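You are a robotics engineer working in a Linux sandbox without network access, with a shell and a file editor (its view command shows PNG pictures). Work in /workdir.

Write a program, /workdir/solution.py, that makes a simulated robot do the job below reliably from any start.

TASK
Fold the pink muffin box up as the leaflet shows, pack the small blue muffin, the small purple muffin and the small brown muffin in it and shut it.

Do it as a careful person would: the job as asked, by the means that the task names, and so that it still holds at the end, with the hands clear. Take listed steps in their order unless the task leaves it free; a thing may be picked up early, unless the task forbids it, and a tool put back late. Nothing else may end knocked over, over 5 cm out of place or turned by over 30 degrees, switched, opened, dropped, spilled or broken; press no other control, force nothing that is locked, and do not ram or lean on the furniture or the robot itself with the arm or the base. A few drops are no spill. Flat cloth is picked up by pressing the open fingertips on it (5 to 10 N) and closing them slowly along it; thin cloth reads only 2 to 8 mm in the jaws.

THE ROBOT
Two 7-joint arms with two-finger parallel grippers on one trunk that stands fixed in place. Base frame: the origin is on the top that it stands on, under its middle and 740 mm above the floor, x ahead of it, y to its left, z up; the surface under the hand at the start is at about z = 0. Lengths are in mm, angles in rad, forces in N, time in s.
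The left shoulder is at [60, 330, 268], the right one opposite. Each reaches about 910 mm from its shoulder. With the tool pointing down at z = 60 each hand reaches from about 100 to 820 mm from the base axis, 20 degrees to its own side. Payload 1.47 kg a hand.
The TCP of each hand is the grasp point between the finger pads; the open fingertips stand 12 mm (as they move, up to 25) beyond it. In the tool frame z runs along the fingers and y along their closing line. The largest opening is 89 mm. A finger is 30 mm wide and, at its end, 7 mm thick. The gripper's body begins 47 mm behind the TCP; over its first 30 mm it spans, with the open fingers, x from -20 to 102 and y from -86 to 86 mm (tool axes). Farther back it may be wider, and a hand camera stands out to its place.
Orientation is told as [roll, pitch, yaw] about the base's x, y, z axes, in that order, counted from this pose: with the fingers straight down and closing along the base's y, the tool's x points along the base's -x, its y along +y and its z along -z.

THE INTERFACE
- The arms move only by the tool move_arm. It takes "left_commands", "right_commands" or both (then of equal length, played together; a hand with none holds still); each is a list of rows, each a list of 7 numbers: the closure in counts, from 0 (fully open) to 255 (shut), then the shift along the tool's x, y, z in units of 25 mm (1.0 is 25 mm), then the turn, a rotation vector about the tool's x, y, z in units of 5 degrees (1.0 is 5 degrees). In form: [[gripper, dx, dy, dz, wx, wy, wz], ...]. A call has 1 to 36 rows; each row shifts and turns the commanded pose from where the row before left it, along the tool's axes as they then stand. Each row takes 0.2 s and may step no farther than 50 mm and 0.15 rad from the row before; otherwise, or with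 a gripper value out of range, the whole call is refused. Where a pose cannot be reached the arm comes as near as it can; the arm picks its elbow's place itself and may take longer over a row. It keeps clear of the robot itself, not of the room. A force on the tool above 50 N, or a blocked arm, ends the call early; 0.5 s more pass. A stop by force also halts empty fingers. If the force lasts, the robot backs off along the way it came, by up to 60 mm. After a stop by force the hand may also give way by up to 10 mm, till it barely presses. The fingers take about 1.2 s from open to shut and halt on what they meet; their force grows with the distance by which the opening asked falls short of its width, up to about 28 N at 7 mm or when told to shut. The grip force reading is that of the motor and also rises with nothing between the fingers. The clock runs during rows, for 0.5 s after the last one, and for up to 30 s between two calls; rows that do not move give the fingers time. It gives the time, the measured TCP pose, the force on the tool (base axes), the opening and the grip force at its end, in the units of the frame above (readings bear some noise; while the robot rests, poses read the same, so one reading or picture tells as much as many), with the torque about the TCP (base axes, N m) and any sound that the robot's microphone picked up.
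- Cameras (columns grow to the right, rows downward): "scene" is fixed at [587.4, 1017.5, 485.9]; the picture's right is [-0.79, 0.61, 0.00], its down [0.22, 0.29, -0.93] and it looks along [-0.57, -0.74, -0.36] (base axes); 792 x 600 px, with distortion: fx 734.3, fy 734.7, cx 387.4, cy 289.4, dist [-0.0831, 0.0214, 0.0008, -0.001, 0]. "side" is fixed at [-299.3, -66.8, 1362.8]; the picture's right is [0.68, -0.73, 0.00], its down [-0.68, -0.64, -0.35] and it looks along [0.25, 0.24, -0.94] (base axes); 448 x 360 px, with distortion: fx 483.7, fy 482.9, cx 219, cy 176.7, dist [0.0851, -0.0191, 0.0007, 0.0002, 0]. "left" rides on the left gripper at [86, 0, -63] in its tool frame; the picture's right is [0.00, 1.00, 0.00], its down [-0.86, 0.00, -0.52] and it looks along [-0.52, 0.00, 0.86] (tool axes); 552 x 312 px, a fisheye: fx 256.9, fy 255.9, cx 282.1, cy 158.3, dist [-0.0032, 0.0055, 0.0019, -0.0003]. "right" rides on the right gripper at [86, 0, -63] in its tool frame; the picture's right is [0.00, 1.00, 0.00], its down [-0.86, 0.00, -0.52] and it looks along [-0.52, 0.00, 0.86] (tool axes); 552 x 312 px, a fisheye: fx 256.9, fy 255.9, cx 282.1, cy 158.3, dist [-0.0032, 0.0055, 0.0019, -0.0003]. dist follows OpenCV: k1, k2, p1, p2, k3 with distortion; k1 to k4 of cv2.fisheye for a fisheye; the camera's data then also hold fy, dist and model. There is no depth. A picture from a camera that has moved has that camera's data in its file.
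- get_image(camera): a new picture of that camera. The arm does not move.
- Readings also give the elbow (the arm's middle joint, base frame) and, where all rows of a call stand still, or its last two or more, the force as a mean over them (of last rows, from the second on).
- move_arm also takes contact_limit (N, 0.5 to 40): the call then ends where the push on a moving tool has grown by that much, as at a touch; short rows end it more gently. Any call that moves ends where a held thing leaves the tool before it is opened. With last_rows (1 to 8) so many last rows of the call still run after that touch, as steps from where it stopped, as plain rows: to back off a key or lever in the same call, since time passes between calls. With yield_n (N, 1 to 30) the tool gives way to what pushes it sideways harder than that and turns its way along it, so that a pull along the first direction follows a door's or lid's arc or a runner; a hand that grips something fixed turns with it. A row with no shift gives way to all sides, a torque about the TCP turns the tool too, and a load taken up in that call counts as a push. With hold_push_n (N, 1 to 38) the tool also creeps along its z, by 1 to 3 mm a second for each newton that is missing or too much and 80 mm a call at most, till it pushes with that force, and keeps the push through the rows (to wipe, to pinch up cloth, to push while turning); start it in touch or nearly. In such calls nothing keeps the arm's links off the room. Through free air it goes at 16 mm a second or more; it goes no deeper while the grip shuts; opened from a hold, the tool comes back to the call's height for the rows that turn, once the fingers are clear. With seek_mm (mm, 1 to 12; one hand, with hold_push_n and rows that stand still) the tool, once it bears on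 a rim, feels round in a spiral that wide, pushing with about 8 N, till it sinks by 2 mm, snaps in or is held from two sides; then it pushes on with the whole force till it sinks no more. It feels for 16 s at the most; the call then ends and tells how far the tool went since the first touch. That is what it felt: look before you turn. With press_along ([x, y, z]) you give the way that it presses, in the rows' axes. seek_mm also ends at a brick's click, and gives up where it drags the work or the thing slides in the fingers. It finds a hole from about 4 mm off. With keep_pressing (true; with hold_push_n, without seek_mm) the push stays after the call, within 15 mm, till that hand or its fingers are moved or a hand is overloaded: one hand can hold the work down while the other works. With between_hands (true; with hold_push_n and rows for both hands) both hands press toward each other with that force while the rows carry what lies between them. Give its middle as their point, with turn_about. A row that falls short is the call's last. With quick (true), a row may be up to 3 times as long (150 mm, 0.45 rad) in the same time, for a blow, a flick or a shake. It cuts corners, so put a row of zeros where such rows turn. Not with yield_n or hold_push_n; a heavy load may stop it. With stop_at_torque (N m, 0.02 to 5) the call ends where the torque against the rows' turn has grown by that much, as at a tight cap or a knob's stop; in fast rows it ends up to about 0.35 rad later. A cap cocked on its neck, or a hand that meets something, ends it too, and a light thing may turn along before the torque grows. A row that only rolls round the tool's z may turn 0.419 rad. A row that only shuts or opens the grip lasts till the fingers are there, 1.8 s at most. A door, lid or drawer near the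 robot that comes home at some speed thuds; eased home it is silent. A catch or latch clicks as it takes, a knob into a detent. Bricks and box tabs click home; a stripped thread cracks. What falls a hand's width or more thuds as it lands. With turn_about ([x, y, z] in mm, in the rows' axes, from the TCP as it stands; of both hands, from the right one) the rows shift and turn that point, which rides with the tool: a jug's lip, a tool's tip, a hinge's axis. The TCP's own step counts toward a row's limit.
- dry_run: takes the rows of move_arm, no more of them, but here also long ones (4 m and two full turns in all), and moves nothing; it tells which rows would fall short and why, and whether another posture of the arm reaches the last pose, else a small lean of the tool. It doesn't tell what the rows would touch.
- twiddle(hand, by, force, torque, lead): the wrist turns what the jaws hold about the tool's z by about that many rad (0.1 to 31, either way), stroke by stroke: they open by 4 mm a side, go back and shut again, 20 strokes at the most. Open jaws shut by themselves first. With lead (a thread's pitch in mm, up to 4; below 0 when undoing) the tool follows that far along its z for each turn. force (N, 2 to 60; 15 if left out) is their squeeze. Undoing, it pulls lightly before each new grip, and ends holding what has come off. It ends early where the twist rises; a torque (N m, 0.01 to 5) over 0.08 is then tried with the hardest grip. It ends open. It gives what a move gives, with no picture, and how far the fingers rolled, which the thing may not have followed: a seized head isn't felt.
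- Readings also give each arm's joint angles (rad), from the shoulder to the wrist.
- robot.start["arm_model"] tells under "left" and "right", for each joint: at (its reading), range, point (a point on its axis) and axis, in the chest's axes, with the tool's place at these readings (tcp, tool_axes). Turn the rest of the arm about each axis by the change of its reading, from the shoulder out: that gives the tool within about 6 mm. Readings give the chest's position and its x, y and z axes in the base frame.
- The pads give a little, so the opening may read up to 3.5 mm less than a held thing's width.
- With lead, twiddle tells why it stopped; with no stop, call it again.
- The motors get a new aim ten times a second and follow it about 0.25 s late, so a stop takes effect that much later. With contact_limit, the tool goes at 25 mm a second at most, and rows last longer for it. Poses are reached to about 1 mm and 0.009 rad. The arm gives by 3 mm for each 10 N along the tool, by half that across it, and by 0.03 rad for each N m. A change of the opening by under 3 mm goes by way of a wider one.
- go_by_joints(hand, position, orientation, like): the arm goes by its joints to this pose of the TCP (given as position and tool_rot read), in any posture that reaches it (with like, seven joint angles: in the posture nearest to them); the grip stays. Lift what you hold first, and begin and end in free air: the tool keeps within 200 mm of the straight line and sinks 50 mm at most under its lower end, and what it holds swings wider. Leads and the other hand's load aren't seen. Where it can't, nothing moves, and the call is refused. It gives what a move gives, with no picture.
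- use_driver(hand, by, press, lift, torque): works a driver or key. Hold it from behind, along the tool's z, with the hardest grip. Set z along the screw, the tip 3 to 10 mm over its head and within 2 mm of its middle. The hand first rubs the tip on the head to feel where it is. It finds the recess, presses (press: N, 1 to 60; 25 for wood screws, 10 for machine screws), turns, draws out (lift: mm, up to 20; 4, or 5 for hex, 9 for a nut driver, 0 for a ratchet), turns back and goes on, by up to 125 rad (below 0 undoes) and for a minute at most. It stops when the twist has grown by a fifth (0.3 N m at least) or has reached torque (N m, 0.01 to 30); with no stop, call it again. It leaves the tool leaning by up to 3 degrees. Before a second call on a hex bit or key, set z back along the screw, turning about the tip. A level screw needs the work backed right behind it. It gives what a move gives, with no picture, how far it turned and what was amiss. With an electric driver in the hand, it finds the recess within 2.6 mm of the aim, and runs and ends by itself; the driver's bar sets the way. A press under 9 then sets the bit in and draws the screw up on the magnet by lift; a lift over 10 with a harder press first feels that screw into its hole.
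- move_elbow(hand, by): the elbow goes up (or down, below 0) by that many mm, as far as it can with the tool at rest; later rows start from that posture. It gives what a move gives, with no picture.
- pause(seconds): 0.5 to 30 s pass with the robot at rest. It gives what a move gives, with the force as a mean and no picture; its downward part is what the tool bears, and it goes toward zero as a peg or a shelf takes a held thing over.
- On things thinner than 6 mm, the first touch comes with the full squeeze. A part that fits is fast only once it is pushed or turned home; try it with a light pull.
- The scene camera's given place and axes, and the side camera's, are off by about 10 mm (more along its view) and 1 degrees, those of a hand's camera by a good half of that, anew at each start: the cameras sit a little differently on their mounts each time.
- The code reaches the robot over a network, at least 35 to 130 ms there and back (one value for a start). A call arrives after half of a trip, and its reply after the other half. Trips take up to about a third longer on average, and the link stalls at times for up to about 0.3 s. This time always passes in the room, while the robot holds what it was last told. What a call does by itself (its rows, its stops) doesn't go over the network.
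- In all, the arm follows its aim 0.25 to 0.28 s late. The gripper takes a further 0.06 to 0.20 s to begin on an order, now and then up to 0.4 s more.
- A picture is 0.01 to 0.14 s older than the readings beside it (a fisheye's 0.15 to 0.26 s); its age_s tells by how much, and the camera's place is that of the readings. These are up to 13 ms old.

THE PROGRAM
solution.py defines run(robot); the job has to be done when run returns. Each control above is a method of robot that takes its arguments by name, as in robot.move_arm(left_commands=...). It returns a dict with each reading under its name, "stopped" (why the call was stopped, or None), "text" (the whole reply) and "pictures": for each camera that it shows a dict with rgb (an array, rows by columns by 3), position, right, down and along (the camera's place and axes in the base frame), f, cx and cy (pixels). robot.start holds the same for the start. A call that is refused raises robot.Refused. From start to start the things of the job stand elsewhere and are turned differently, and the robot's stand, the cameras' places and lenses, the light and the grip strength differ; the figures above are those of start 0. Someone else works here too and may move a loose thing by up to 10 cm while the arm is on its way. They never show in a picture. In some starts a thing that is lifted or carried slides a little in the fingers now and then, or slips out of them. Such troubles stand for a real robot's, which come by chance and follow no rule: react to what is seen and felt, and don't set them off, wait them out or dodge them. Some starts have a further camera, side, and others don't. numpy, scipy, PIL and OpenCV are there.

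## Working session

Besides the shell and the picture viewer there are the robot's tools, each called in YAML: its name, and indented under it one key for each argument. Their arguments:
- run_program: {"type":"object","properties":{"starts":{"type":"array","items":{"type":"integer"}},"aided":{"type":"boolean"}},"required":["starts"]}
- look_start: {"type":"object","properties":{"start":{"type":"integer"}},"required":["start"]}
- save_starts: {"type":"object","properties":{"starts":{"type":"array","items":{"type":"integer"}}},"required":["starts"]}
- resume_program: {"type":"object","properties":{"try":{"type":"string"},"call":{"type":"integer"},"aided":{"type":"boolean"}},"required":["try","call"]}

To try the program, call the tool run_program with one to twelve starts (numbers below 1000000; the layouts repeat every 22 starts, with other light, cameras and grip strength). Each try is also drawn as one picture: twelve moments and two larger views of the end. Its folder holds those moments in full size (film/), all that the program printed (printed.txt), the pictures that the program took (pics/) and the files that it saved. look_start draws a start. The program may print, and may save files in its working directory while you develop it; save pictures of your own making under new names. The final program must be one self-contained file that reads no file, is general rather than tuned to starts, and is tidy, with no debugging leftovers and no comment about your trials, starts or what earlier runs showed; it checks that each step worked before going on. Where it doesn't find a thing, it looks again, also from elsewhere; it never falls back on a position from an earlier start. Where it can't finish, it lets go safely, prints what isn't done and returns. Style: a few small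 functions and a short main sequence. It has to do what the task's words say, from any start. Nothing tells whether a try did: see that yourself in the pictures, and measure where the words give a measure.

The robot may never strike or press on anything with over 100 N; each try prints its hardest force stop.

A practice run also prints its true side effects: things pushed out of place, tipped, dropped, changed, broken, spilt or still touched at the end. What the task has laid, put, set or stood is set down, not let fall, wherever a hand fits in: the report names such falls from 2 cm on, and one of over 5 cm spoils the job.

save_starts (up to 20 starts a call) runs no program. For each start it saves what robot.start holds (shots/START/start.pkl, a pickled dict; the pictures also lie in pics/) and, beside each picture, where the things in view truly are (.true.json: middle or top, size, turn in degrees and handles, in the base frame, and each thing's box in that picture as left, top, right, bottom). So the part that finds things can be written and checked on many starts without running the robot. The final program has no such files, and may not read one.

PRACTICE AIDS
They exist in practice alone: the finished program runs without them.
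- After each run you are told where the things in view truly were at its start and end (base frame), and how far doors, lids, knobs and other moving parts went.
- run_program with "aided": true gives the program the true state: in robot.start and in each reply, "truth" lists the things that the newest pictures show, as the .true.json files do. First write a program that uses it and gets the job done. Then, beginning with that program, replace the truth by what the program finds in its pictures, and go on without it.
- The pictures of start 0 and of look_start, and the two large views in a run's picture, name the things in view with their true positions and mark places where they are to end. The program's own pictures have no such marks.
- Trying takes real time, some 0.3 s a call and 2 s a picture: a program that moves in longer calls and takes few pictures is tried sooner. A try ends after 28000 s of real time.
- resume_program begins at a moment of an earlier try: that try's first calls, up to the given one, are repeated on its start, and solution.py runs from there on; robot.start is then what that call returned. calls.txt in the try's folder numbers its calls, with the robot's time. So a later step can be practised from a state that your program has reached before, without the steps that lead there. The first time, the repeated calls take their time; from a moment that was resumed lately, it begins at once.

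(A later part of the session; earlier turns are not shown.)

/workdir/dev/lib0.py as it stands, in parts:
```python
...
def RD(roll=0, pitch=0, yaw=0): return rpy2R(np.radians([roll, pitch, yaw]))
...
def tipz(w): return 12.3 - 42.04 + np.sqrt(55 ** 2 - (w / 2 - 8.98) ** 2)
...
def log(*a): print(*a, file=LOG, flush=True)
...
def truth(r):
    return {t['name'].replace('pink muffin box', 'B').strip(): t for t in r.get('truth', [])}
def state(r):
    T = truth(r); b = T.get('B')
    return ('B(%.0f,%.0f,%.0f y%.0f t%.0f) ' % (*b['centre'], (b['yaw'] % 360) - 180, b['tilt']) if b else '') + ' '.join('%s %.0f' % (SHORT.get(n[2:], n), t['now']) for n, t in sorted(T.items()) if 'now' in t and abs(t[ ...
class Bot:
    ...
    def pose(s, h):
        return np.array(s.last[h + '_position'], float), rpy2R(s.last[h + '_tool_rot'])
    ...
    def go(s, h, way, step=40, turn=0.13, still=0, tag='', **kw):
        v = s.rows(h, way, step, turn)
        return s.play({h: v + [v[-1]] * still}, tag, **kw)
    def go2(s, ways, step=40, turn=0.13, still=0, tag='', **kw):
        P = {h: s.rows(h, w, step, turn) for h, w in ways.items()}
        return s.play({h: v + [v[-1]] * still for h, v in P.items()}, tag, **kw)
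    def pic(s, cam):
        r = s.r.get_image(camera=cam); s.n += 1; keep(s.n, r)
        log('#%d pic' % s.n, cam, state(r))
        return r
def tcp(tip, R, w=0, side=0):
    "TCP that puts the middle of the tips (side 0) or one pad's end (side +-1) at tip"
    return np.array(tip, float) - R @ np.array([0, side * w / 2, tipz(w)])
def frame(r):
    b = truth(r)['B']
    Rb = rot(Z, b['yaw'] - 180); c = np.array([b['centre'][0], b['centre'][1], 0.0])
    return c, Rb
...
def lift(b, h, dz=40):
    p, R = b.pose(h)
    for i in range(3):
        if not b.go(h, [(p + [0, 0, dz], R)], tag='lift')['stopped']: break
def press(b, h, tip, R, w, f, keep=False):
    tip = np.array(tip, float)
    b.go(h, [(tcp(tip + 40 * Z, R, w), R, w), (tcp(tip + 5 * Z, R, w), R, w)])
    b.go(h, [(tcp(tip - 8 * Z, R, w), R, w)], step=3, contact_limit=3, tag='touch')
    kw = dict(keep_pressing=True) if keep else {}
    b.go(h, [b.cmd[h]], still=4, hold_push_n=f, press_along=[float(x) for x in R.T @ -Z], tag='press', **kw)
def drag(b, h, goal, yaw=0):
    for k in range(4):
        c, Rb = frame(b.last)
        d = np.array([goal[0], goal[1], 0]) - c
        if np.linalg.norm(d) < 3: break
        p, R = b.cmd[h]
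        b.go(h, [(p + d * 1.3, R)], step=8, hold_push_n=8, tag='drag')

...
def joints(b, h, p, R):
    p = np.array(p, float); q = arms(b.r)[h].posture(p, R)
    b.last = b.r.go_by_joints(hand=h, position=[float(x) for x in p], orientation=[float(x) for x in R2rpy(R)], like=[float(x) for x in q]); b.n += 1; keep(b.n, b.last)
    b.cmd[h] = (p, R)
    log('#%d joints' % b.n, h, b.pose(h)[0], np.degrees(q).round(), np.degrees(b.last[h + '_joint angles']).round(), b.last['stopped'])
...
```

View /workdir/start0/pics/000_scene.png

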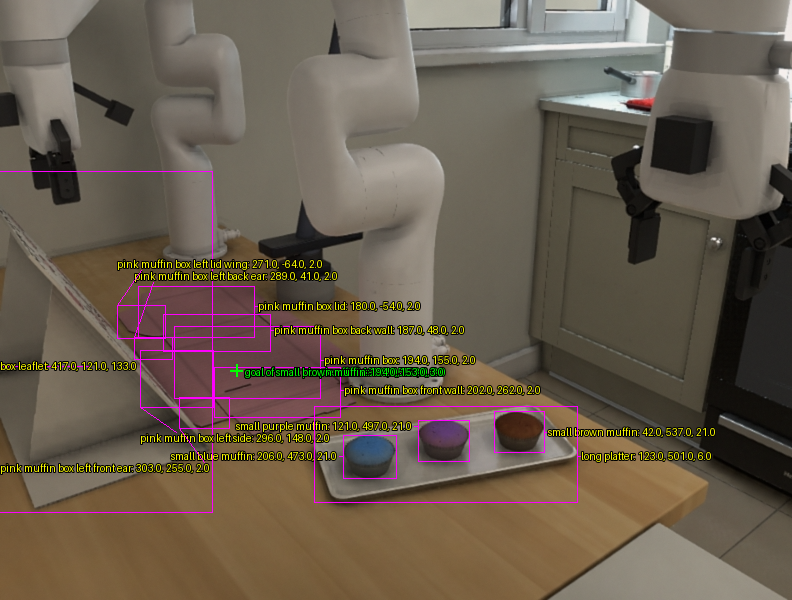

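View /workdir/v/sides.png

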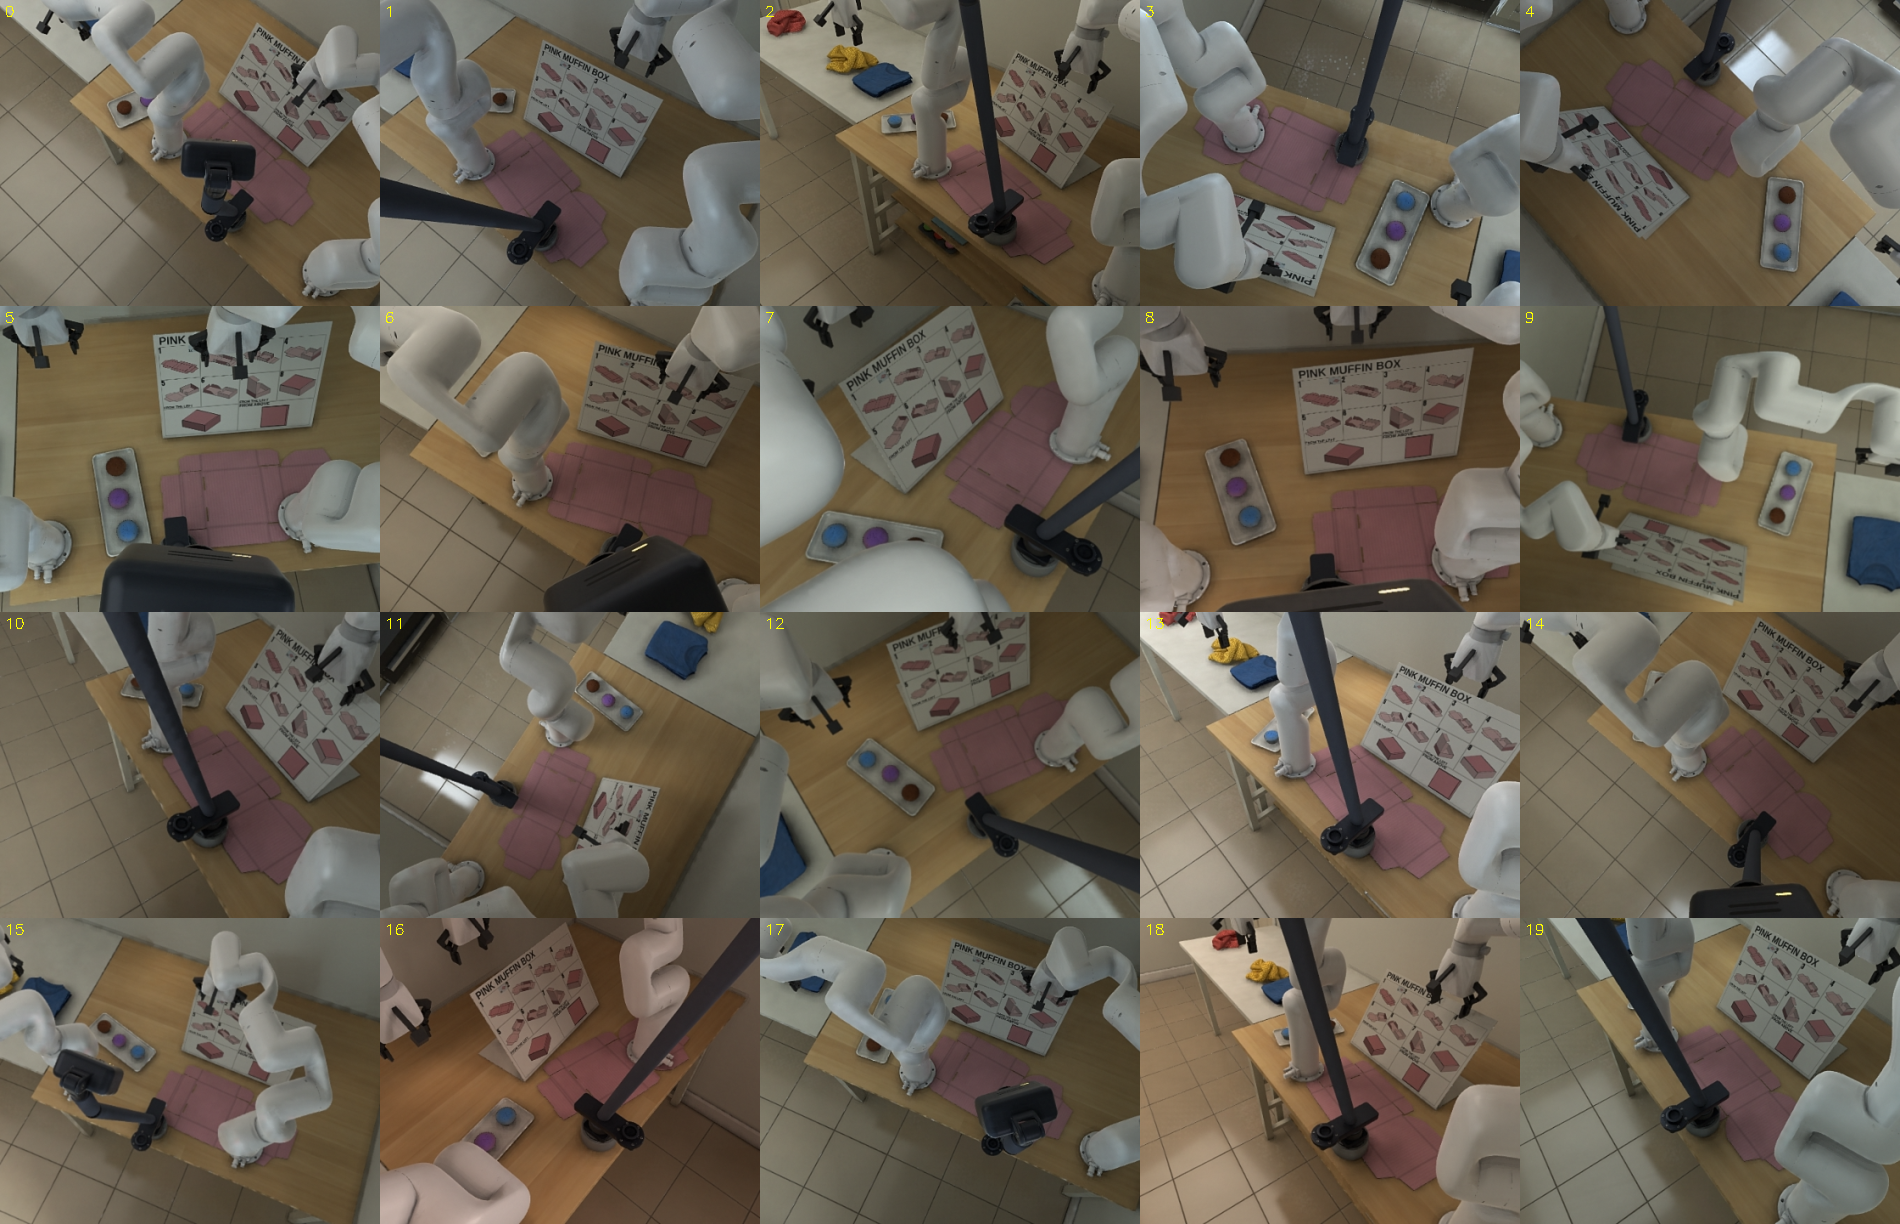

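```bash
cd /workdir; ls pics runs/002_start0 runs/002_start0/pics runs/003_start0/pics; cat shots/0/pics/000_side.true.json | head -c 5000; echo; cat runs/013_start0/log.txt
```

```text
pics:

runs/002_start0:
calls.txt
film
film.png
pics
printed.txt
solution.py

runs/002_start0/pics:
000_left.json
000_left.png
000_right.json
000_right.png
000_scene.json
000_scene.png
000_side.json
000_side.png
002_right.json
002_right.png
004_right.json
004_right.png
006_right.json
006_right.png
009_right.json
009_right.png
011_right.json
011_right.png
013_right.json
013_right.png
016_right.json
016_right.png
018_right.json
018_right.png
019_scene.json
019_scene.png

runs/003_start0/pics:
000_left.json
000_left.png
000_right.json
000_right.png
000_scene.json
000_scene.png
000_side.json
000_side.png
025_scene.json
025_scene.png
027_right.json
027_right.png
{"time_s": 0.0, "things": [{"name": "pink muffin box", "centre": [194.0, 155.0, 2.0], "size": [153.0, 163.0, 3.0], "yaw": 176.0, "tilt": 0, "foot_top_z": [0.0, 3.0], "box": [245, 140, 311, 183]}, {"name": "small blue muffin", "centre": [206.0, 473.0, 21.0], "size": [54.0, 54.0, 33.0], "yaw": -111.0, "tilt": 0, "foot_top_z": [4.0, 37.0]}, {"name": "pink muffin box inside", "top": [194.0, 153.0, 3.0], "size": [126.0, 126.0], "yaw": 176.0}, {"name": "small purple muffin", "centre": [121.0, 497.0, 21.0], "size": [54.0, 54.0, 33.0], "yaw": -41.0, "tilt": 0, "foot_top_z": [4.0, 37.0], "box": [165, 114, 182, 126]}, {"name": "small brown muffin", "centre": [42.0, 537.0, 21.0], "size": [54.0, 54.0, 33.0], "yaw": 29.0, "tilt": 0, "foot_top_z": [4.0, 37.0], "box": [137, 118, 156, 135]}, {"name": "box leaflet", "centre": [417.0, 121.0, 133.0], "size": [420.0, 193.0, 265.0], "yaw": -92.0, "tilt": 0, "foot_top_z": [0.0, 265.0], "box": [257, 25, 429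, 197]}, {"name": "pink muffin box left back ear", "centre": [289.0, 41.0, 2.0], "handles": [[277.0, 20.0, 2.0]], "moves": "turns", "axis": [-1.0, 0.07, 0.0], "pivot": [292.0, 70.0, 2.0], "now": 0.0, "shut_open": [90.0, 0.0], "box": [311, 164, 333, 187]}, {"name": "pink muffin box left side", "centre": [296.0, 148.0, 2.0], "moves": "turns", "axis": [-0.07, -1.0, 0.0], "pivot": [271.0, 150.0, 2.0], "now": -0.0, "shut_open": [90.0, 0.0], "box": [272, 130, 322, 174]}, {"name": "pink muffin box left lid wing", "centre": [271.0, -64.0, 2.0], "handles": [[286.0, -76.0, 2.0]], "moves": "turns", "axis": [-0.07, -1.0, 0.0], "pivot": [252.0, -59.0, 2.0], "now": 0.0, "shut_open": [90.0, 0.0], "box": [324, 187, 366, 222]}, {"name": "pink muffin box back wall", "centre": [187.0, 48.0, 2.0], "moves": "turns", "axis": [-1.0, 0.07, 0.0], "pivot": [189.0, 73.0, 2.0], "now": -0.0, "shut_open": [90.0, 0.0], "box": [279, 176, 323, 222]}, {"name": "pink muffin box left front ear", "centre": [303.0, 255.0, 2.0], "handles": [[295.0, 278.0, 2.0]], "moves": "turns", "axis": [1.0, -0.07, 0.0], "pivot": [302.0, 226.0, 2.0], "now": -0.0, "shut_open": [90.0, 0.0], "box": [259, 119, 283, 139]}, {"name": "pink muffin box lid", "centre": [180.0, -54.0, 2.0], "moves": "turns", "axis": [-1.0, 0.07, 0.0], "pivot": [185.0, 22.0, 2.0], "now": 0.0, "shut_open": [90.0, 0.0], "box": [289, 188, 363, 259]}, {"name": "folded blue t-shirt", "centre": [292.0, 871.0, 31.0], "size": [189.0, 229.0, 21.0], "yaw": -89.0, "tilt": 0, "foot_top_z": [18.0, 43.0], "box": [95, 22, 118, 41]}, {"name": "long platter", "centre": [123.0, 501.0, 6.0], "size": [115.0, 280.0, 11.0], "yaw": 69.0, "tilt": 0, "foot_top_z": [0.0, 11.0], "box": [126, 107, 184, 151]}, {"name": "folded navy t-shirt", "centre": [295.0, 875.0, 10.0], "size":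 [189.0, 229.0, 21.0], "yaw": -91.0, "tilt": 0, "foot_top_z": [-2.0, 22.0]}, {"name": "pink muffin box front wall", "centre": [202.0, 262.0, 2.0], "moves": "turns", "axis": [1.0, -0.07, 0.0], "pivot": [200.0, 236.0, 2.0], "now": -0.0, "shut_open": [90.0, 0.0], "box": [224, 128, 271, 164]}]}
#1 joints left [299.2 329.7 329.4] [ -0. -47.  -0. 138.  -0.  89.  90.] [ -2. -48.   1. 138.   1.  89.  89.] None
#2 joints right [279.7 -20.1 299.6] [ 55. -19.   0. 124.   0.  75. -95.] [ 54. -19.   1. 125.   0.  74. -96.] None
25 70 (array([ 118., -170.,   25.]), 'right hand would fall short: row 24, 25, 26, 27, 28, 29, 30, 31, 32, 33 (row 24: joint 4 at its end (1 is at the shoulder); short by 10.0 mm and 0.0 r')
25 30 (array([ 207., -245.,   25.]), 'right hand would fall short: row 24, 25, 26, 27, 28, 29, 30, 31, 32, 33 (row 24: joint 4 at its end (1 is at the shoulder); short by 10.0 mm and 0.0 r')
80 70 (array([ 108., -198.,   80.]), 'right hand would fall short: row 27, 28, 29, 30, 31, 32, 33 (row 27: joint 2, 4 at its end (1 is at the shoulder); short by 12.0 mm and 0.0 rad; no cl')
80 30 (array([ 190., -255.,   80.]), "right hand would fall short: row 26, 27, 28, 29, 30, 31, 32, 33 (row 26: the arm would meet the robot's body; short by 6.0 mm and 0.0 rad; no clear po")
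150 70 (array([ 108., -198.,  150.]), "right hand would fall short: row 27, 28, 29, 30, 31, 32, 33 (row 27: the arm would meet the robot's body; short by 10.0 mm and 0.0 rad; no clear postu")
150 30 (array([ 181., -260.,  150.]), "right hand would fall short: row 27, 28, 29, 30, 31, 32, 33 (row 27: the arm would meet the robot's body; short by 10.0 mm and 0.0 rad; no clear postu")
pole -120 (array([  30., -120.,   25.]), "right hand would fall short: row 23, 24, 25, 26, 27, 28, 29, 30, 31, 32 (row 23: the arm would meet the robot's body; short by 5.0 mm and 0.0 rad; ano")
pole -90 (array([ 40., -90.,  25.]), "right hand would fall short: row 22, 23, 24, 25, 26, 27, 28, 29, 30, 31, 32 (row 22: the arm would meet the robot's body; short by 5.0 mm and 0.0 rad;")
pole -60 (array([ 70., -60.,  25.]), "right hand would fall short: row 19, 20, 21, 22, 23, 24, 25, 26, 27, 28, 29, 30, 31, 32 (row 19: the arm would meet the robot's body; short by 11.0 mm")
pole 0 (array([110.,   0.,  25.]), "right hand would fall short: row 15, 16, 17, 18, 19, 20, 21, 22, 23, 24, 25, 26, 27, 28, 29, 30, 31, 32 (row 15: the arm would meet the robot's body; ")
pole 60 (array([70., 60., 25.]), "right hand would fall short: row 19, 20, 21, 22, 23, 24, 25, 26, 27, 28, 29, 30, 31, 32 (row 19: the arm would meet the robot's body; short by 11.0 mm")
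pole 90 (None, 'every row is in reach')
pole 120 (None, 'every row is in reach')
pole 160 (array([ 80., 160.,  25.]), 'right hand would fall short: row 18, 19, 20, 21, 22, 23, 24, 25, 26, 27, 28, 29, 30, 31, 32 (row 18: the arm would meet the other arm; short by 12.0 m')
pole z 70 (array([90.,  0., 70.]), "right hand would fall short: row 17, 18, 19, 20, 21, 22, 23, 24, 25, 26, 27, 28, 29, 30, 31, 32 (row 17: the arm would meet the robot's body; short by")
pole z 120 (array([ 80.,   0., 120.]), "right hand would fall short: row 18, 19, 20, 21, 22, 23, 24, 25, 26, 27, 28, 29, 30, 31, 32 (row 18: the arm would meet the robot's body; short by 4.0")
pole z 200 (array([ 50.,   0., 200.]), "right hand would fall short: row 21, 22, 23, 24, 25, 26, 27, 28, 29, 30, 31, 32 (row 21: the arm would meet the robot's body; short by 12.0 mm and 0.0")
pole z 300 (array([ 30.,   0., 300.]), "right hand would fall short: row 23, 24, 25, 26, 27, 28, 29, 30, 31, 32 (row 23: the arm would meet the robot's body; short by 7.0 mm and 0.0 rad; no ")
#21 R[252 101 200] e[ 2. 0.7 -0.2] F[-0.6 0.3 0.1] w2.7 | B(194,155,2 y-4 t0)
#22 R[195 186 33] F[ 0.2 0.5 -0.2] w0.0 | B(194,155,2 y-4 t0)
#23 touch R[194 185 27] e[ 0.5 -0.3 7.8] F[ 0.4 -0.2 1.5] w0.0 row 4R: TOUCH | B(194,155,2 y-4 t0)
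#24 press R[195 186 27] F[-0.6 -2.7 7.4] w0.0 | B(195,156,2 y-4 t0)
#25 drag R[159 13 27] e[2.6 3.2 0.1] F[0.5 3.3 7.1] w0.0 | B(172,50,1 y-3 t0)
#26 drag R[149 -27 27] F[0.6 3.2 6.8] w0.0 | B(165,22,2 y-2 t0)
#27 lift R[148 -31 63] e[-1.2 -3.2 -4.1] F[1. 0. 0.7] w0.0 | B(164,21,2 y-2 t0)
#28 pic side B(164,21,2 y-2 t0) 
#29 R[185 -92 21] e[ 0.2 -2.1 -3.1] F[0. 0. 0.] w80.6 | B(165,22,2 y-2 t0)
#30 touch R[185 -91 19] e[ 0.2 -1.6 8.5] F[0.9 0.2 0.8] w80.6 row 3R: TOUCH | B(165,22,2 y-2 t0)
#31 press R[185 -89 16] e[ 0. 2.1 -3.2] F[-5.3 -3.1 24.7] w84.4 | B(165,22,2 y-2 t0)
#32 L[289 160 201] F[0.3 0.7 0.9] w0.0 | B(165,22,2 y-2 t0)
#33 L[305 55 29] F[-0.2 -0.1 -0.4] w0.0 | B(165,22,2 y-2 t0)
#34 touch L[305 55 29] e[-0.6 -0.8 8.9] F[-0.1 -0.3 0.7] w0.0 row 2L: TOUCH | B(165,22,2 y-2 t0)
z0 2.878353001998704
#35 L[306 56 30] F[-1. -0.2 1.3] w0.0 | B(165,22,2 y-2 t0)
#36 edge L[295 57 30] F[0.6 0.1 0. ] w0.0 | B(165,22,2 y-2 t0)
u0 45.9898588480257
#37 th 0 L[292 57 30] F[-0.1 -0.1 0.1] w0.0 | B(165,22,2 y-2 t0)
#38 th 10 L[292 57 37] e[2. 0.2 0.5] F[-0.2 -0.3 -0.1] w0.0 | B(165,22,2 y-2 t0)
#39 th 20 L[291 58 45] e[2.2 1.5 0.8] F[ 0. -0.1 0. ] w0.0 | B(165,22,2 y-2 t0)
#40 th 30 L[288 58 51] e[2. 1.2 0.3] F[-0. 0.1 -0.1] w0.0 | B(165,22,2 y-2 t0)
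#41 th 40 L[283 58 58] F[ 0.1 -0.2 0. ] w0.0 | B(165,22,2 y-2 t0)
ABORTED
```

```bash
cd /workdir; cat > dev/e10.py <<'EOF'
def main(robot):
    b = Bot(robot)
    joints(b,'left',(300,330,330),RD(0,0,-90))
    joints(b,'right',(280,-20,300),RD(0,0,-30))
    c,Rb = frame(b.last)
    b.go('right',[((250,100,200),RD(0,0,-20),0)])
    press(b,'right',c+[0,30,3],RD(0,0,-20),0,8)
    drag(b,'right',(140,20))
    lift(b,'right')
    c,Rb = frame(b.pic('side'))
    press(b,'right',c+Rb@[45,-110,3],Rb@RD(0,0,0),80,28,True)
    b.go('left',[((270,160,200),RD(0,0,-90),0)])
    h='left'
    o = Rb@X; C = c+Rb@[76.5,40,1.5]
    R = Rb@RD(0,0,-90)
    def hand(u,z): return (tcp(C+(u+7)*o+z*Z,R,0),R,0)
    b.go(h,[hand(57,40),hand(57,4)],still=2)
    b.go(h,[hand(57,-6)],step=2,contact_limit=3,tag='touch')
    p,Q=b.pose(h); z0=(p+Q@[0,0,tipz(0)]-C)[2]; log('z0',z0)
    b.go(h,[hand(57,z0+0.2)],still=2)
    b.go(h,[hand(45,z0+0.2)],step=1,contact_limit=5,tag='edge')
    p,Q=b.pose(h); u0=(p+Q@[0,0,tipz(0)]-C)@o-7; log('u0',u0)
    for th in [0,10,20,30,40]:
        t=np.radians(th); r=u0*np.cos(t)-4*np.cos(t)**2
        b.go(h,[hand(r,z0+u0*np.sin(t)*0.95)],step=3,still=4,tag='th %d'%th)
    if truth(b.last)['B left side']['now']<20: raise Abort
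    for u,z in [(25,31),(10,38),(0,39),(10,38),(20,36),(35,36),(0,39),(-10,38),(-20,34),(-10,38),(0,39),(10,39),(25,39),(-20,34),(-30,25),(-35,18),(-20,34),(-10,38),(0,39),(10,39),(25,39)]:
        b.go(h,[hand(u,z)],step=5,still=4,tag='%d %d'%(u,z))
    log(state(robot.pause(seconds=10)))
    log(state(robot.pause(seconds=30)))
EOF
dev/mk e10
```

```text
(no output)
```

run_program:
  starts: [0]
  aided: true

```text
start 0: the program ran to its end; ended at 17 s after 10 calls; force stops 0; side effects: muffin box is still touched; picture: runs/014_start0/film.png
truly, at the start (base frame, mm): pink muffin box middle [194.0, 155.0, 2.0], turned 176.0 degrees; small blue muffin middle [206.0, 473.0, 21.0], turned -111.0 degrees; pink muffin box inside top [194.0, 153.0, 3.0], turned 176.0 degrees; small purple muffin middle [121.0, 497.0, 21.0], turned -41.0 degrees; small brown muffin middle [42.0, 537.0, 21.0], turned 29.0 degrees; box leaflet middle [417.0, 121.0, 133.0], turned -92.0 degrees; pink muffin box left back ear middle [289.0, 41.0, 2.0], turned to 0.0 degrees (shut 90.0, open 0.0); pink muffin box left side middle [296.0, 148.0, 2.0], turned to -0.0 degrees (shut 90.0, open 0.0); pink muffin box left lid wing middle [271.0, -64.0, 2.0], turned to 0.0 degrees (shut 90.0, open 0.0); pink muffin box back wall middle [187.0, 48.0, 2.0], turned to -0.0 degrees (shut 90.0, open 0.0); pink muffin box left front ear middle [303.0, 255.0, 2.0], turned to -0.0 degrees (shut 90.0, open 0.0); pink muffin box lid middle [180.0, -54.0, 2.0], turned to 0.0 degrees (shut 90.0, open 0.0); folded blue t-shirt middle [292.0, 871.0, 31.0], turned -89.0 degrees; long platter middle [123.0, 501.0, 6.0], turned 69.0 degrees; folded navy t-shirt middle [295.0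, 875.0, 10.0], turned -91.0 degrees; pink muffin box front wall middle [202.0, 262.0, 2.0], turned to -0.0 degrees (shut 90.0, open 0.0)
truly, at the end (base frame, mm): pink muffin box middle [145.0, 41.0, 2.0], turned 179.0 degrees; small blue muffin middle [206.0, 473.0, 21.0], turned -111.0 degrees; pink muffin box inside top [145.0, 39.0, 3.0], turned 179.0 degrees; small purple muffin middle [121.0, 497.0, 21.0], turned -41.0 degrees; small brown muffin middle [42.0, 537.0, 21.0], turned 29.0 degrees; pink muffin box back wall middle [143.0, -66.0, 2.0], turned to 0.0 degrees (shut 90.0, open 0.0); pink muffin box right side middle [43.0, 43.0, 2.0], turned to 0.2 degrees (shut 90.0, open 0.0); pink muffin box right back ear middle [41.0, -64.0, 2.0], turned to 0.2 degrees (shut 90.0, open 0.0); pink muffin box left side middle [247.0, 39.0, 2.0], turned to 0.3 degrees (shut 90.0, open 0.0); pink muffin box left back ear middle [245.0, -68.0, 2.0], turned to 0.2 degrees (shut 90.0, open 0.0); pink muffin box front wall middle [147.0, 148.0, 2.0], turned to 0.0 degrees (shut 90.0, open 0.0); pink muffin box right front ear middle [45.0, 151.0, 2.0], turned to 0.0 degrees (shut 90.0, open 0.0); pink muffin box lid middle [141.0, -168.0, 2.0], turned to -0.0 degrees (shut 90.0, open 0.0); pink muffin box wall top middle [148.0, 177.0, 2.0], turned to 0.0 degrees (shut 90.0, open 0.0); pink muffin box right lid wing middle [50.0, -170.0, 2.0], turned to 0.0 degrees (shut 90.0, open 0.0); pink muffin box left front ear middle [249.0, 147.0, 2.0], turned to 0.0 degrees (shut 90.0, open 0.0)
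truly, parts that move: pink muffin box left back ear turns from 90 (shut) to 0 (open) degrees: 0 at the start, 0 to 0.2 on the way, 0.2 at the end; pink muffin box left side turns from 90 (shut) to 0 (open) degrees: -0 at the start, -0 to 0.3 on the way, 0.3 at the end; pink muffin box left lid wing turns from 90 (shut) to 0 (open) degrees: 0 at the start, 0 to 0 on the way, 0 at the end; pink muffin box back wall turns from 90 (shut) to 0 (open) degrees: -0 at the start, -0 to -0 on the way, 0 at the end; pink muffin box left front ear turns from 90 (shut) to 0 (open) degrees: -0 at the start, -0 to -0 on the way, 0 at the end; pink muffin box lid turns from 90 (shut) to 0 (open) degrees: 0 at the start, 0 to 0 on the way, -0 at the end; pink muffin box front wall turns from 90 (shut) to 0 (open) degrees: -0 at the start, -0 to -0 on the way, 0 at the end; pink muffin box inner wall turns from 90 (shut) to 0 (open) degrees: 0 at the start, 0 to 0 on the way, -0 at the end
```

```bash
cd /workdir; dev/lg
```

```text
runs/014_start0
#1 joints left [299.8 329.5 329.3] [ -0. -47.  -0. 138.  -0.  89.  90.] [ -2. -47.   1. 138.   1.  89.  89.] None
#2 joints right [279.2 -20.1 300.4] [ 55. -19.   0. 124.   0.  75. -95.] [ 54. -19.   1. 125.   0.  75. -96.] None
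#3 R[252 101 199] e[ 1.7 1. -0.8] F[-0.6 0.3 0.8] w8.7 | B(194,155,2 y-4 t0)
#4 R[195 185 33] F[-0.4 0.2 0.4] w0.4 | B(194,155,2 y-4 t0)
#5 touch R[195 185 27] e[0.7 0.2 7.9] F[ 0.6 -0.4 1.4] w0.4 row 4R: TOUCH | B(194,155,2 y-4 t0)
#6 press R[195 186 27] F[-0. -2.7 7. ] w0.4 | B(194,155,2 y-4 t0)
#7 drag R[126 12 27] e[1.9 2.3 0. ] F[2. 2.6 7.7] w0.4 | B(148,49,2 y-1 t0)
#8 drag R[123 2 27] e[ 7.2 27.3 0. ] F[0.5 3.4 8. ] w0.4 | B(145,41,2 y-1 t0) right hand out of reach, approached as far as the arm can: row 2 (row 2: the arm would meet the robot's body; short by 5.0 mm and 0.0 rad)
#9 pic scene B(145,41,2 y-1 t0) 
#10 pic side B(145,41,2 y-1 t0) 
ABORTED
```

```bash
cd /workdir; sed -i "s/c+\[0,30,3\]/c+[55,30,3]/" dev/e10.py; dev/mk e10
```

```text
(no output)
```

run_program:
  starts: [0]
  aided: true

```text
start 0: the program ran to its end; ended at 41 s after 23 calls; force stops 0; side effects: muffin box is still touched; muffin box lid is still touched; picture: runs/015_start0/film.png
truly, at the start (base frame, mm): pink muffin box middle [194.0, 155.0, 2.0], turned 176.0 degrees; small blue muffin middle [206.0, 473.0, 21.0], turned -111.0 degrees; pink muffin box inside top [194.0, 153.0, 3.0], turned 176.0 degrees; small purple muffin middle [121.0, 497.0, 21.0], turned -41.0 degrees; small brown muffin middle [42.0, 537.0, 21.0], turned 29.0 degrees; box leaflet middle [417.0, 121.0, 133.0], turned -92.0 degrees; pink muffin box left back ear middle [289.0, 41.0, 2.0], turned to 0.0 degrees (shut 90.0, open 0.0); pink muffin box left side middle [296.0, 148.0, 2.0], turned to -0.0 degrees (shut 90.0, open 0.0); pink muffin box left lid wing middle [271.0, -64.0, 2.0], turned to 0.0 degrees (shut 90.0, open 0.0); pink muffin box back wall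 middle [187.0, 48.0, 2.0], turned to -0.0 degrees (shut 90.0, open 0.0); pink muffin box left front ear middle [303.0, 255.0, 2.0], turned to -0.0 degrees (shut 90.0, open 0.0); pink muffin box lid middle [180.0, -54.0, 2.0], turned to 0.0 degrees (shut 90.0, open 0.0); folded blue t-shirt middle [292.0, 871.0, 31.0], turned -89.0 degrees; long platter middle [123.0, 501.0, 6.0], turned 69.0 degrees; folded navy t-shirt middle [295.0, 875.0, 10.0], turned -91.0 degrees; pink muffin box front wall middle [202.0, 262.0, 2.0], turned to -0.0 degrees (shut 90.0, open 0.0)
truly, at the end (base frame, mm): pink muffin box middle [140.0, 22.0, 2.0], turned 175.0 degrees; small blue muffin middle [206.0, 473.0, 21.0], turned -111.0 degrees; pink muffin box inside top [140.0, 21.0, 3.0], turned 175.0 degrees; small purple muffin middle [121.0, 497.0, 21.0], turned -41.0 degrees; small brown muffin middle [42.0, 537.0, 21.0], turned 29.0 degrees; pink muffin box back wall middle [131.0, -84.0, 1.0], turned to -0.0 degrees (shut 90.0, open 0.0); pink muffin box left back ear middle [232.0, -93.0, 2.0], turned to 0.7 degrees (shut 90.0, open 0.0); pink muffin box left side middle [242.0, 13.0, 2.0], turned to 0.8 degrees (shut 90.0, open 0.0); pink muffin box left front ear middle [252.0, 120.0, 2.0], turned to -0.0 degrees (shut 90.0, open 0.0); pink muffin box lid middle [122.0, -186.0, 2.0], turned to 0.1 degrees (shut 90.0, open 0.0); pink muffin box left lid wing middle [213.0, -198.0, 2.0], turned to 0.3 degrees (shut 90.0, open 0.0); pink muffin box right back ear middle [29.0, -75.0, 2.0], turned to 0.9 degrees (shut 90.0, open 0.0); pink muffin box front wall middle [150.0, 129.0, 2.0], turned to 0.0 degrees (shut 90.0, open 0.0); box leaflet middle [417.0, 121.0, 133.0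], turned -92.0 degrees; pink muffin box wall top middle [153.0, 158.0, 2.0], turned to -0.0 degrees (shut 90.0, open 0.0); pink muffin box right lid wing middle [30.0, -181.0, 2.0], turned to 0.1 degrees (shut 90.0, open 0.0)
truly, parts that move: pink muffin box left back ear turns from 90 (shut) to 0 (open) degrees: 0 at the start, 0 to 0.7 on the way, 0.7 at the end; pink muffin box left side turns from 90 (shut) to 0 (open) degrees: -0 at the start, -0 to 0.8 on the way, 0.8 at the end; pink muffin box left lid wing turns from 90 (shut) to 0 (open) degrees: 0 at the start, 0 to 0.3 on the way, 0.3 at the end; pink muffin box back wall turns from 90 (shut) to 0 (open) degrees: -0 at the start, -0 to -0 on the way, -0 at the end; pink muffin box left front ear turns from 90 (shut) to 0 (open) degrees: -0 at the start, -0 to -0 on the way, -0 at the end; pink muffin box lid turns from 90 (shut) to 0 (open) degrees: 0 at the start, 0 to 0.1 on the way, 0.1 at the end; pink muffin box front wall turns from 90 (shut) to 0 (open) degrees: -0 at the start, -0 to 0.1 on the way, 0 at the end; pink muffin box inner wall turns from 90 (shut) to 0 (open) degrees: 0 at the start, 0 to 0 on the way, -0 at the end
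```

```bash
cd /workdir; dev/lg
```

```text
runs/015_start0
#1 joints left [299.6 328.9 329.4] [ -0. -47.  -0. 138.  -0.  89.  90.] [ -2. -47.   1. 138.   1.  89.  89.] None
#2 joints right [280.  -21.  299.7] [ 55. -19.   0. 124.   0.  75. -95.] [ 54. -19.   1. 125.   0.  75. -96.] None
#3 R[252 100 199] e[ 1.6 0.2 -0.9] F[-0.6 -0.1 -0.5] w0.0 | B(194,155,2 y-4 t0)
#4 R[248 187 34] e[-0.7 2. 1.1] F[1.3 0.6 0.1] w0.0 | B(194,155,2 y-4 t0)
#5 touch R[249 186 27] e[-0.3 0.8 7.9] F[-0.2 0.4 0.4] w0.0 row 4R: TOUCH | B(194,155,2 y-4 t0)
#6 press R[249 186 27] F[-1.3 -3.4 7.7] w0.0 | B(195,155,2 y-4 t0)
#7 drag R[179 14 27] e[ 2. 3.2 -0.1] F[1.3 3.3 8.4] w0.0 | B(151,52,2 y-5 t0)
#8 drag R[164 -27 27] F[1. 3.1 9. ] w0.0 | B(140,22,2 y-5 t0)
#9 lift R[162 -31 63] e[-2. -3.6 -4.5] F[0.3 0.9 0.1] w0.0 | B(140,22,2 y-5 t0)
#10 pic side B(140,22,2 y-5 t0) 
#11 R[175 -96 20] e[ 0.2 -4.7 -3.7] F[-0.1 0.2 -0.8] w79.3 | B(140,22,2 y-5 t0)
#12 touch R[175 -95 19] e[-0.2 -3.8 8. ] F[ 0.5 -0.1 0.3] w80.4 row 2R: TOUCH | B(140,22,2 y-5 t0)
#13 press R[175 -93 16] e[ 0. 2.6 -3.1] F[-4.2 -3.9 22.8] w84.9 | B(140,22,2 y-5 t0)
#14 L[270 160 201] F[0.3 0.7 1. ] w0.0 | B(140,22,2 y-5 t0)
#15 L[283 50 28] e[-0.9 -0. -2.2] F[ 0.2 -0.4 -0.5] w0.0 | B(140,22,2 y-5 t0)
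#16 touch L[284 51 24] e[0. 1.3 4.5] F[ 0.6 0.7 -0.1] w0.0 row 4L: TOUCH | B(140,22,2 y-5 t0)
z0 -1.5215979547236427
#17 L[284 49 24] F[-0.1 -0.1 0. ] w0.0 | B(140,22,2 y-5 t0)
#18 edge L[280 50 24] e[ 8.2 -0.2 -0.3] F[-0.5 0.2 0.4] w0.0 row 7L: TOUCH | B(140,22,2 y-5 t0)
u0 53.31578525605588
#19 th 0 L[277 50 25] F[ 3.1 0.9 -0.2] w0.0 | B(140,22,2 y-5 t0)
#20 th 10 L[276 50 32] F[ 0.1 -0.2 -0.1] w0.0 | B(140,22,2 y-5 t0)
#21 th 20 L[274 51 41] F[ 0. -0. -0.1] w0.0 | B(140,22,2 y-5 t0)
#22 th 30 L[270 51 49] F[ 0.1 -0.1 -0.1] w0.0 | B(140,22,2 y-5 t0)
#23 th 40 L[265 50 57] F[-0.1 -0. 0. ] w0.0 | B(140,22,2 y-5 t0)
ABORTED
```

```bash
cd /workdir; cat > dev/e11.py <<'EOF'
def main(robot):
    b = Bot(robot)
    joints(b,'left',(200,330,330),RD(0,0,0))
    joints(b,'right',(280,-20,300),RD(0,0,-30))
    c,Rb = frame(b.last)
    b.go('right',[((250,100,200),RD(0,0,-20),0)])
    press(b,'right',c+[0,0,3],RD(0,0,-20),0,8)
    drag(b,'right',(145,130))
    lift(b,'right')
    c,Rb = frame(b.pic('side'))
    RR=Rb@RD(0,0,-90); RL=Rb@RD(0,0,0)
    def hr(u,z): return (tcp(c+Rb@[76.5+u+7,0,z],RR,0),RR,0)
    def hl(u,z): return (tcp(c+Rb@[-76.5-u-15,0,z],RL,0),RL,0)
    b.go('right',[hr(57,150)])
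    b.go('left',[((200,200,250),RL,0),(hl(57,200))])
    def both(pts,**k): return b.go2({'left':[hl(*p) for p in pts],'right':[hr(*p) for p in pts]},**k)
    both([(57,20)],still=2)
    both([(57,-0.5)],step=5,still=3)
    both([(45,-0.5)],step=3,still=3,tag='squeeze')
    for th in [5,10,20,30,40]:
        t=np.radians(th); r=51*np.cos(t)-6*np.cos(t)**2
        both([(r,51*np.sin(t)*0.9)],step=3,still=3,tag='th %d'%th)
    b.pic('scene')
    if truth(b.last)['B left side']['now']<20: raise Abort
    for u,z in [(25,31),(45,31),(10,38),(25,38),(40,38),(0,39),(10,38),(20,36),(35,36)]:
        both([(u,z)],step=5,still=3,tag='%d %d'%(u,z))
    b.pic('scene')
    for u,z in [(0,39),(-10,38),(10,38),(25,38),(-20,34),(-10,38),(0,39),(10,39),(25,39)]:
        both([(u,z)],step=5,still=3,tag='%d %d'%(u,z))
    log(state(robot.pause(seconds=10)))
    log(state(robot.pause(seconds=30)))
EOF
dev/mk e11
```

```text
(no output)
```

run_program:
  starts: [0]
  aided: true

```text
start 0: the program ran to its end; ended at 30 s after 18 calls; force stops 0; side effects: none; picture: runs/016_start0/film.png
truly, at the start (base frame, mm): pink muffin box middle [194.0, 155.0, 2.0], turned 176.0 degrees; small blue muffin middle [206.0, 473.0, 21.0], turned -111.0 degrees; pink muffin box inside top [194.0, 153.0, 3.0], turned 176.0 degrees; small purple muffin middle [121.0, 497.0, 21.0], turned -41.0 degrees; small brown muffin middle [42.0, 537.0, 21.0], turned 29.0 degrees; box leaflet middle [417.0, 121.0, 133.0], turned -92.0 degrees; pink muffin box left back ear middle [289.0, 41.0, 2.0], turned to 0.0 degrees (shut 90.0, open 0.0); pink muffin box left side middle [296.0, 148.0, 2.0], turned to -0.0 degrees (shut 90.0, open 0.0); pink muffin box left lid wing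 middle [271.0, -64.0, 2.0], turned to 0.0 degrees (shut 90.0, open 0.0); pink muffin box back wall middle [187.0, 48.0, 2.0], turned to -0.0 degrees (shut 90.0, open 0.0); pink muffin box left front ear middle [303.0, 255.0, 2.0], turned to -0.0 degrees (shut 90.0, open 0.0); pink muffin box lid middle [180.0, -54.0, 2.0], turned to 0.0 degrees (shut 90.0, open 0.0); folded blue t-shirt middle [292.0, 871.0, 31.0], turned -89.0 degrees; long platter middle [123.0, 501.0, 6.0], turned 69.0 degrees; folded navy t-shirt middle [295.0, 875.0, 10.0], turned -91.0 degrees; pink muffin box front wall middle [202.0, 262.0, 2.0], turned to -0.0 degrees (shut 90.0, open 0.0)
truly, at the end (base frame, mm): pink muffin box middle [144.0, 130.0, 2.0], turned 179.0 degrees; small blue muffin middle [206.0, 473.0, 21.0], turned -111.0 degrees; pink muffin box inside top [143.0, 128.0, 3.0], turned 179.0 degrees; small purple muffin middle [121.0, 497.0, 21.0], turned -41.0 degrees; small brown muffin middle [42.0, 537.0, 21.0], turned 29.0 degrees; pink muffin box left side middle [246.0, 129.0, 2.0], turned to 0.2 degrees (shut 90.0, open 0.0); pink muffin box right side middle [41.0, 131.0, 2.0], turned to 0.2 degrees (shut 90.0, open 0.0); pink muffin box left back ear middle [244.0, 22.0, 2.0], turned to 0.2 degrees (shut 90.0, open 0.0); pink muffin box right front ear middle [43.0, 238.0, 2.0], turned to 0.0 degrees (shut 90.0, open 0.0); pink muffin box right back ear middle [40.0, 24.0, 2.0], turned to 0.2 degrees (shut 90.0, open 0.0); pink muffin box left front ear middle [247.0, 236.0, 2.0], turned to 0.0 degrees (shut 90.0, open 0.0); box leaflet middle [417.0, 121.0, 133.0], turned -92.0 degrees; pink muffin box back wall middle [142.0, 23.0, 2.0], turned to -0.0 degrees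 (shut 90.0, open 0.0); pink muffin box front wall middle [145.0, 237.0, 2.0], turned to 0.0 degrees (shut 90.0, open 0.0); pink muffin box wall top middle [145.0, 266.0, 2.0], turned to 0.0 degrees (shut 90.0, open 0.0); pink muffin box left lid wing middle [233.0, -84.0, 2.0], turned to 0.0 degrees (shut 90.0, open 0.0)
truly, parts that move: pink muffin box left back ear turns from 90 (shut) to 0 (open) degrees: 0 at the start, 0 to 0.2 on the way, 0.2 at the end; pink muffin box left side turns from 90 (shut) to 0 (open) degrees: -0 at the start, -0 to 0.2 on the way, 0.2 at the end; pink muffin box left lid wing turns from 90 (shut) to 0 (open) degrees: 0 at the start, 0 to 0 on the way, 0 at the end; pink muffin box back wall turns from 90 (shut) to 0 (open) degrees: -0 at the start, -0 to -0 on the way, -0 at the end; pink muffin box left front ear turns from 90 (shut) to 0 (open) degrees: -0 at the start, -0 to -0 on the way, 0 at the end; pink muffin box lid turns from 90 (shut) to 0 (open) degrees: 0 at the start, 0 to 0 on the way, 0 at the end; pink muffin box front wall turns from 90 (shut) to 0 (open) degrees: -0 at the start, -0 to -0 on the way, 0 at the end; pink muffin box inner wall turns from 90 (shut) to 0 (open) degrees: 0 at the start, 0 to 0 on the way, -0 at the end
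```

```bash
cd /workdir; dev/lg
```

```text
runs/016_start0
#1 joints left [199.7 330.  329.3] [  -0.  -68.   -0.  145.   -0.  103. -180.] [  12.  -69.   -5.  145.   -4.  103. -171.] None
#2 joints right [279.9 -20.4 299.5] [ 55. -19.   0. 124.   0.  75. -95.] [ 53. -19.   1. 125.   0.  75. -95.] None
#3 R[252 101 200] e[ 1.7 1. -0.1] F[-0.6 -0.7 -0.5] w8.6 | B(194,155,2 y-4 t0)
#4 R[193 156 33] F[ 0. -0.2 0. ] w0.1 | B(194,155,2 y-4 t0)
#5 touch R[194 155 27] e[-0.2 0.1 7.9] F[ 0.8 -0.5 1.6] w0.1 row 4R: TOUCH | B(194,155,2 y-4 t0)
#6 press R[194 156 27] F[-0.1 -2.8 7.4] w0.1 | B(194,155,2 y-4 t0)
#7 drag R[133 126 27] e[ 2.6 2.4 -0.2] F[3.7 0.6 7.4] w0.1 | B(152,139,2 y-1 t0)
#8 drag R[123 115 27] F[1.9 1.8 7.4] w0.1 | B(145,133,2 y-1 t0)
#9 drag R[122 112 27] e[-1.7 0.8 0.2] F[ 1.2 -1.7 19.3] w0.1 | B(144,130,2 y-1 t0)
#10 lift R[120 108 62] e[-1.3 -3.8 -5.2] F[-0.8 0.5 0.6] w0.1 | B(144,130,2 y-1 t0)
#11 pic side B(144,130,2 y-1 t0) 
#12 R[286 124 168] e[ 1. -3.9 -6.4] F[ 1.1 0.4 -0.1] w0.1 | B(144,130,2 y-1 t0)
#13 L[ -4 134 224] F[-0.3 0. 0.7] w0.0 | B(144,130,2 y-1 t0)
#14 L[ -5 132 44] F[-0.4 -0.6 -0.6] w0.0 R[285 122 38] e[ 0.6 -5.1 -6.8] F[ 0. 0.2 -0.1] w0.1 | B(144,130,2 y-1 t0)
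#15 L[ -5 133 24] F[0.8 0.3 3.1] w0.0 R[285 123 24] e[ 0.2 -4.3 0.2] F[-1.9 -7.2 14.5] w0.1 | B(144,130,2 y-1 t0)
#16 squeeze L[ 0 132 24] e[-7.4 -0.5 0.4] F[-1.7 -0.5 3.8] w0.0 R[281 124 24] e[ 8.5 -3.3 0.5] F[ 5.7 -1.3 10.1] w0.1 | B(144,130,2 y-1 t0) left hand out of reach, approached as far as the arm can: row 3 (row 3: the arm would meet the robot's body; short by 4.0 mm and 0.0 rad)
#17 pic scene B(144,130,2 y-1 t0) 
#18 pic side B(144,130,2 y-1 t0) 
ABORTED
```

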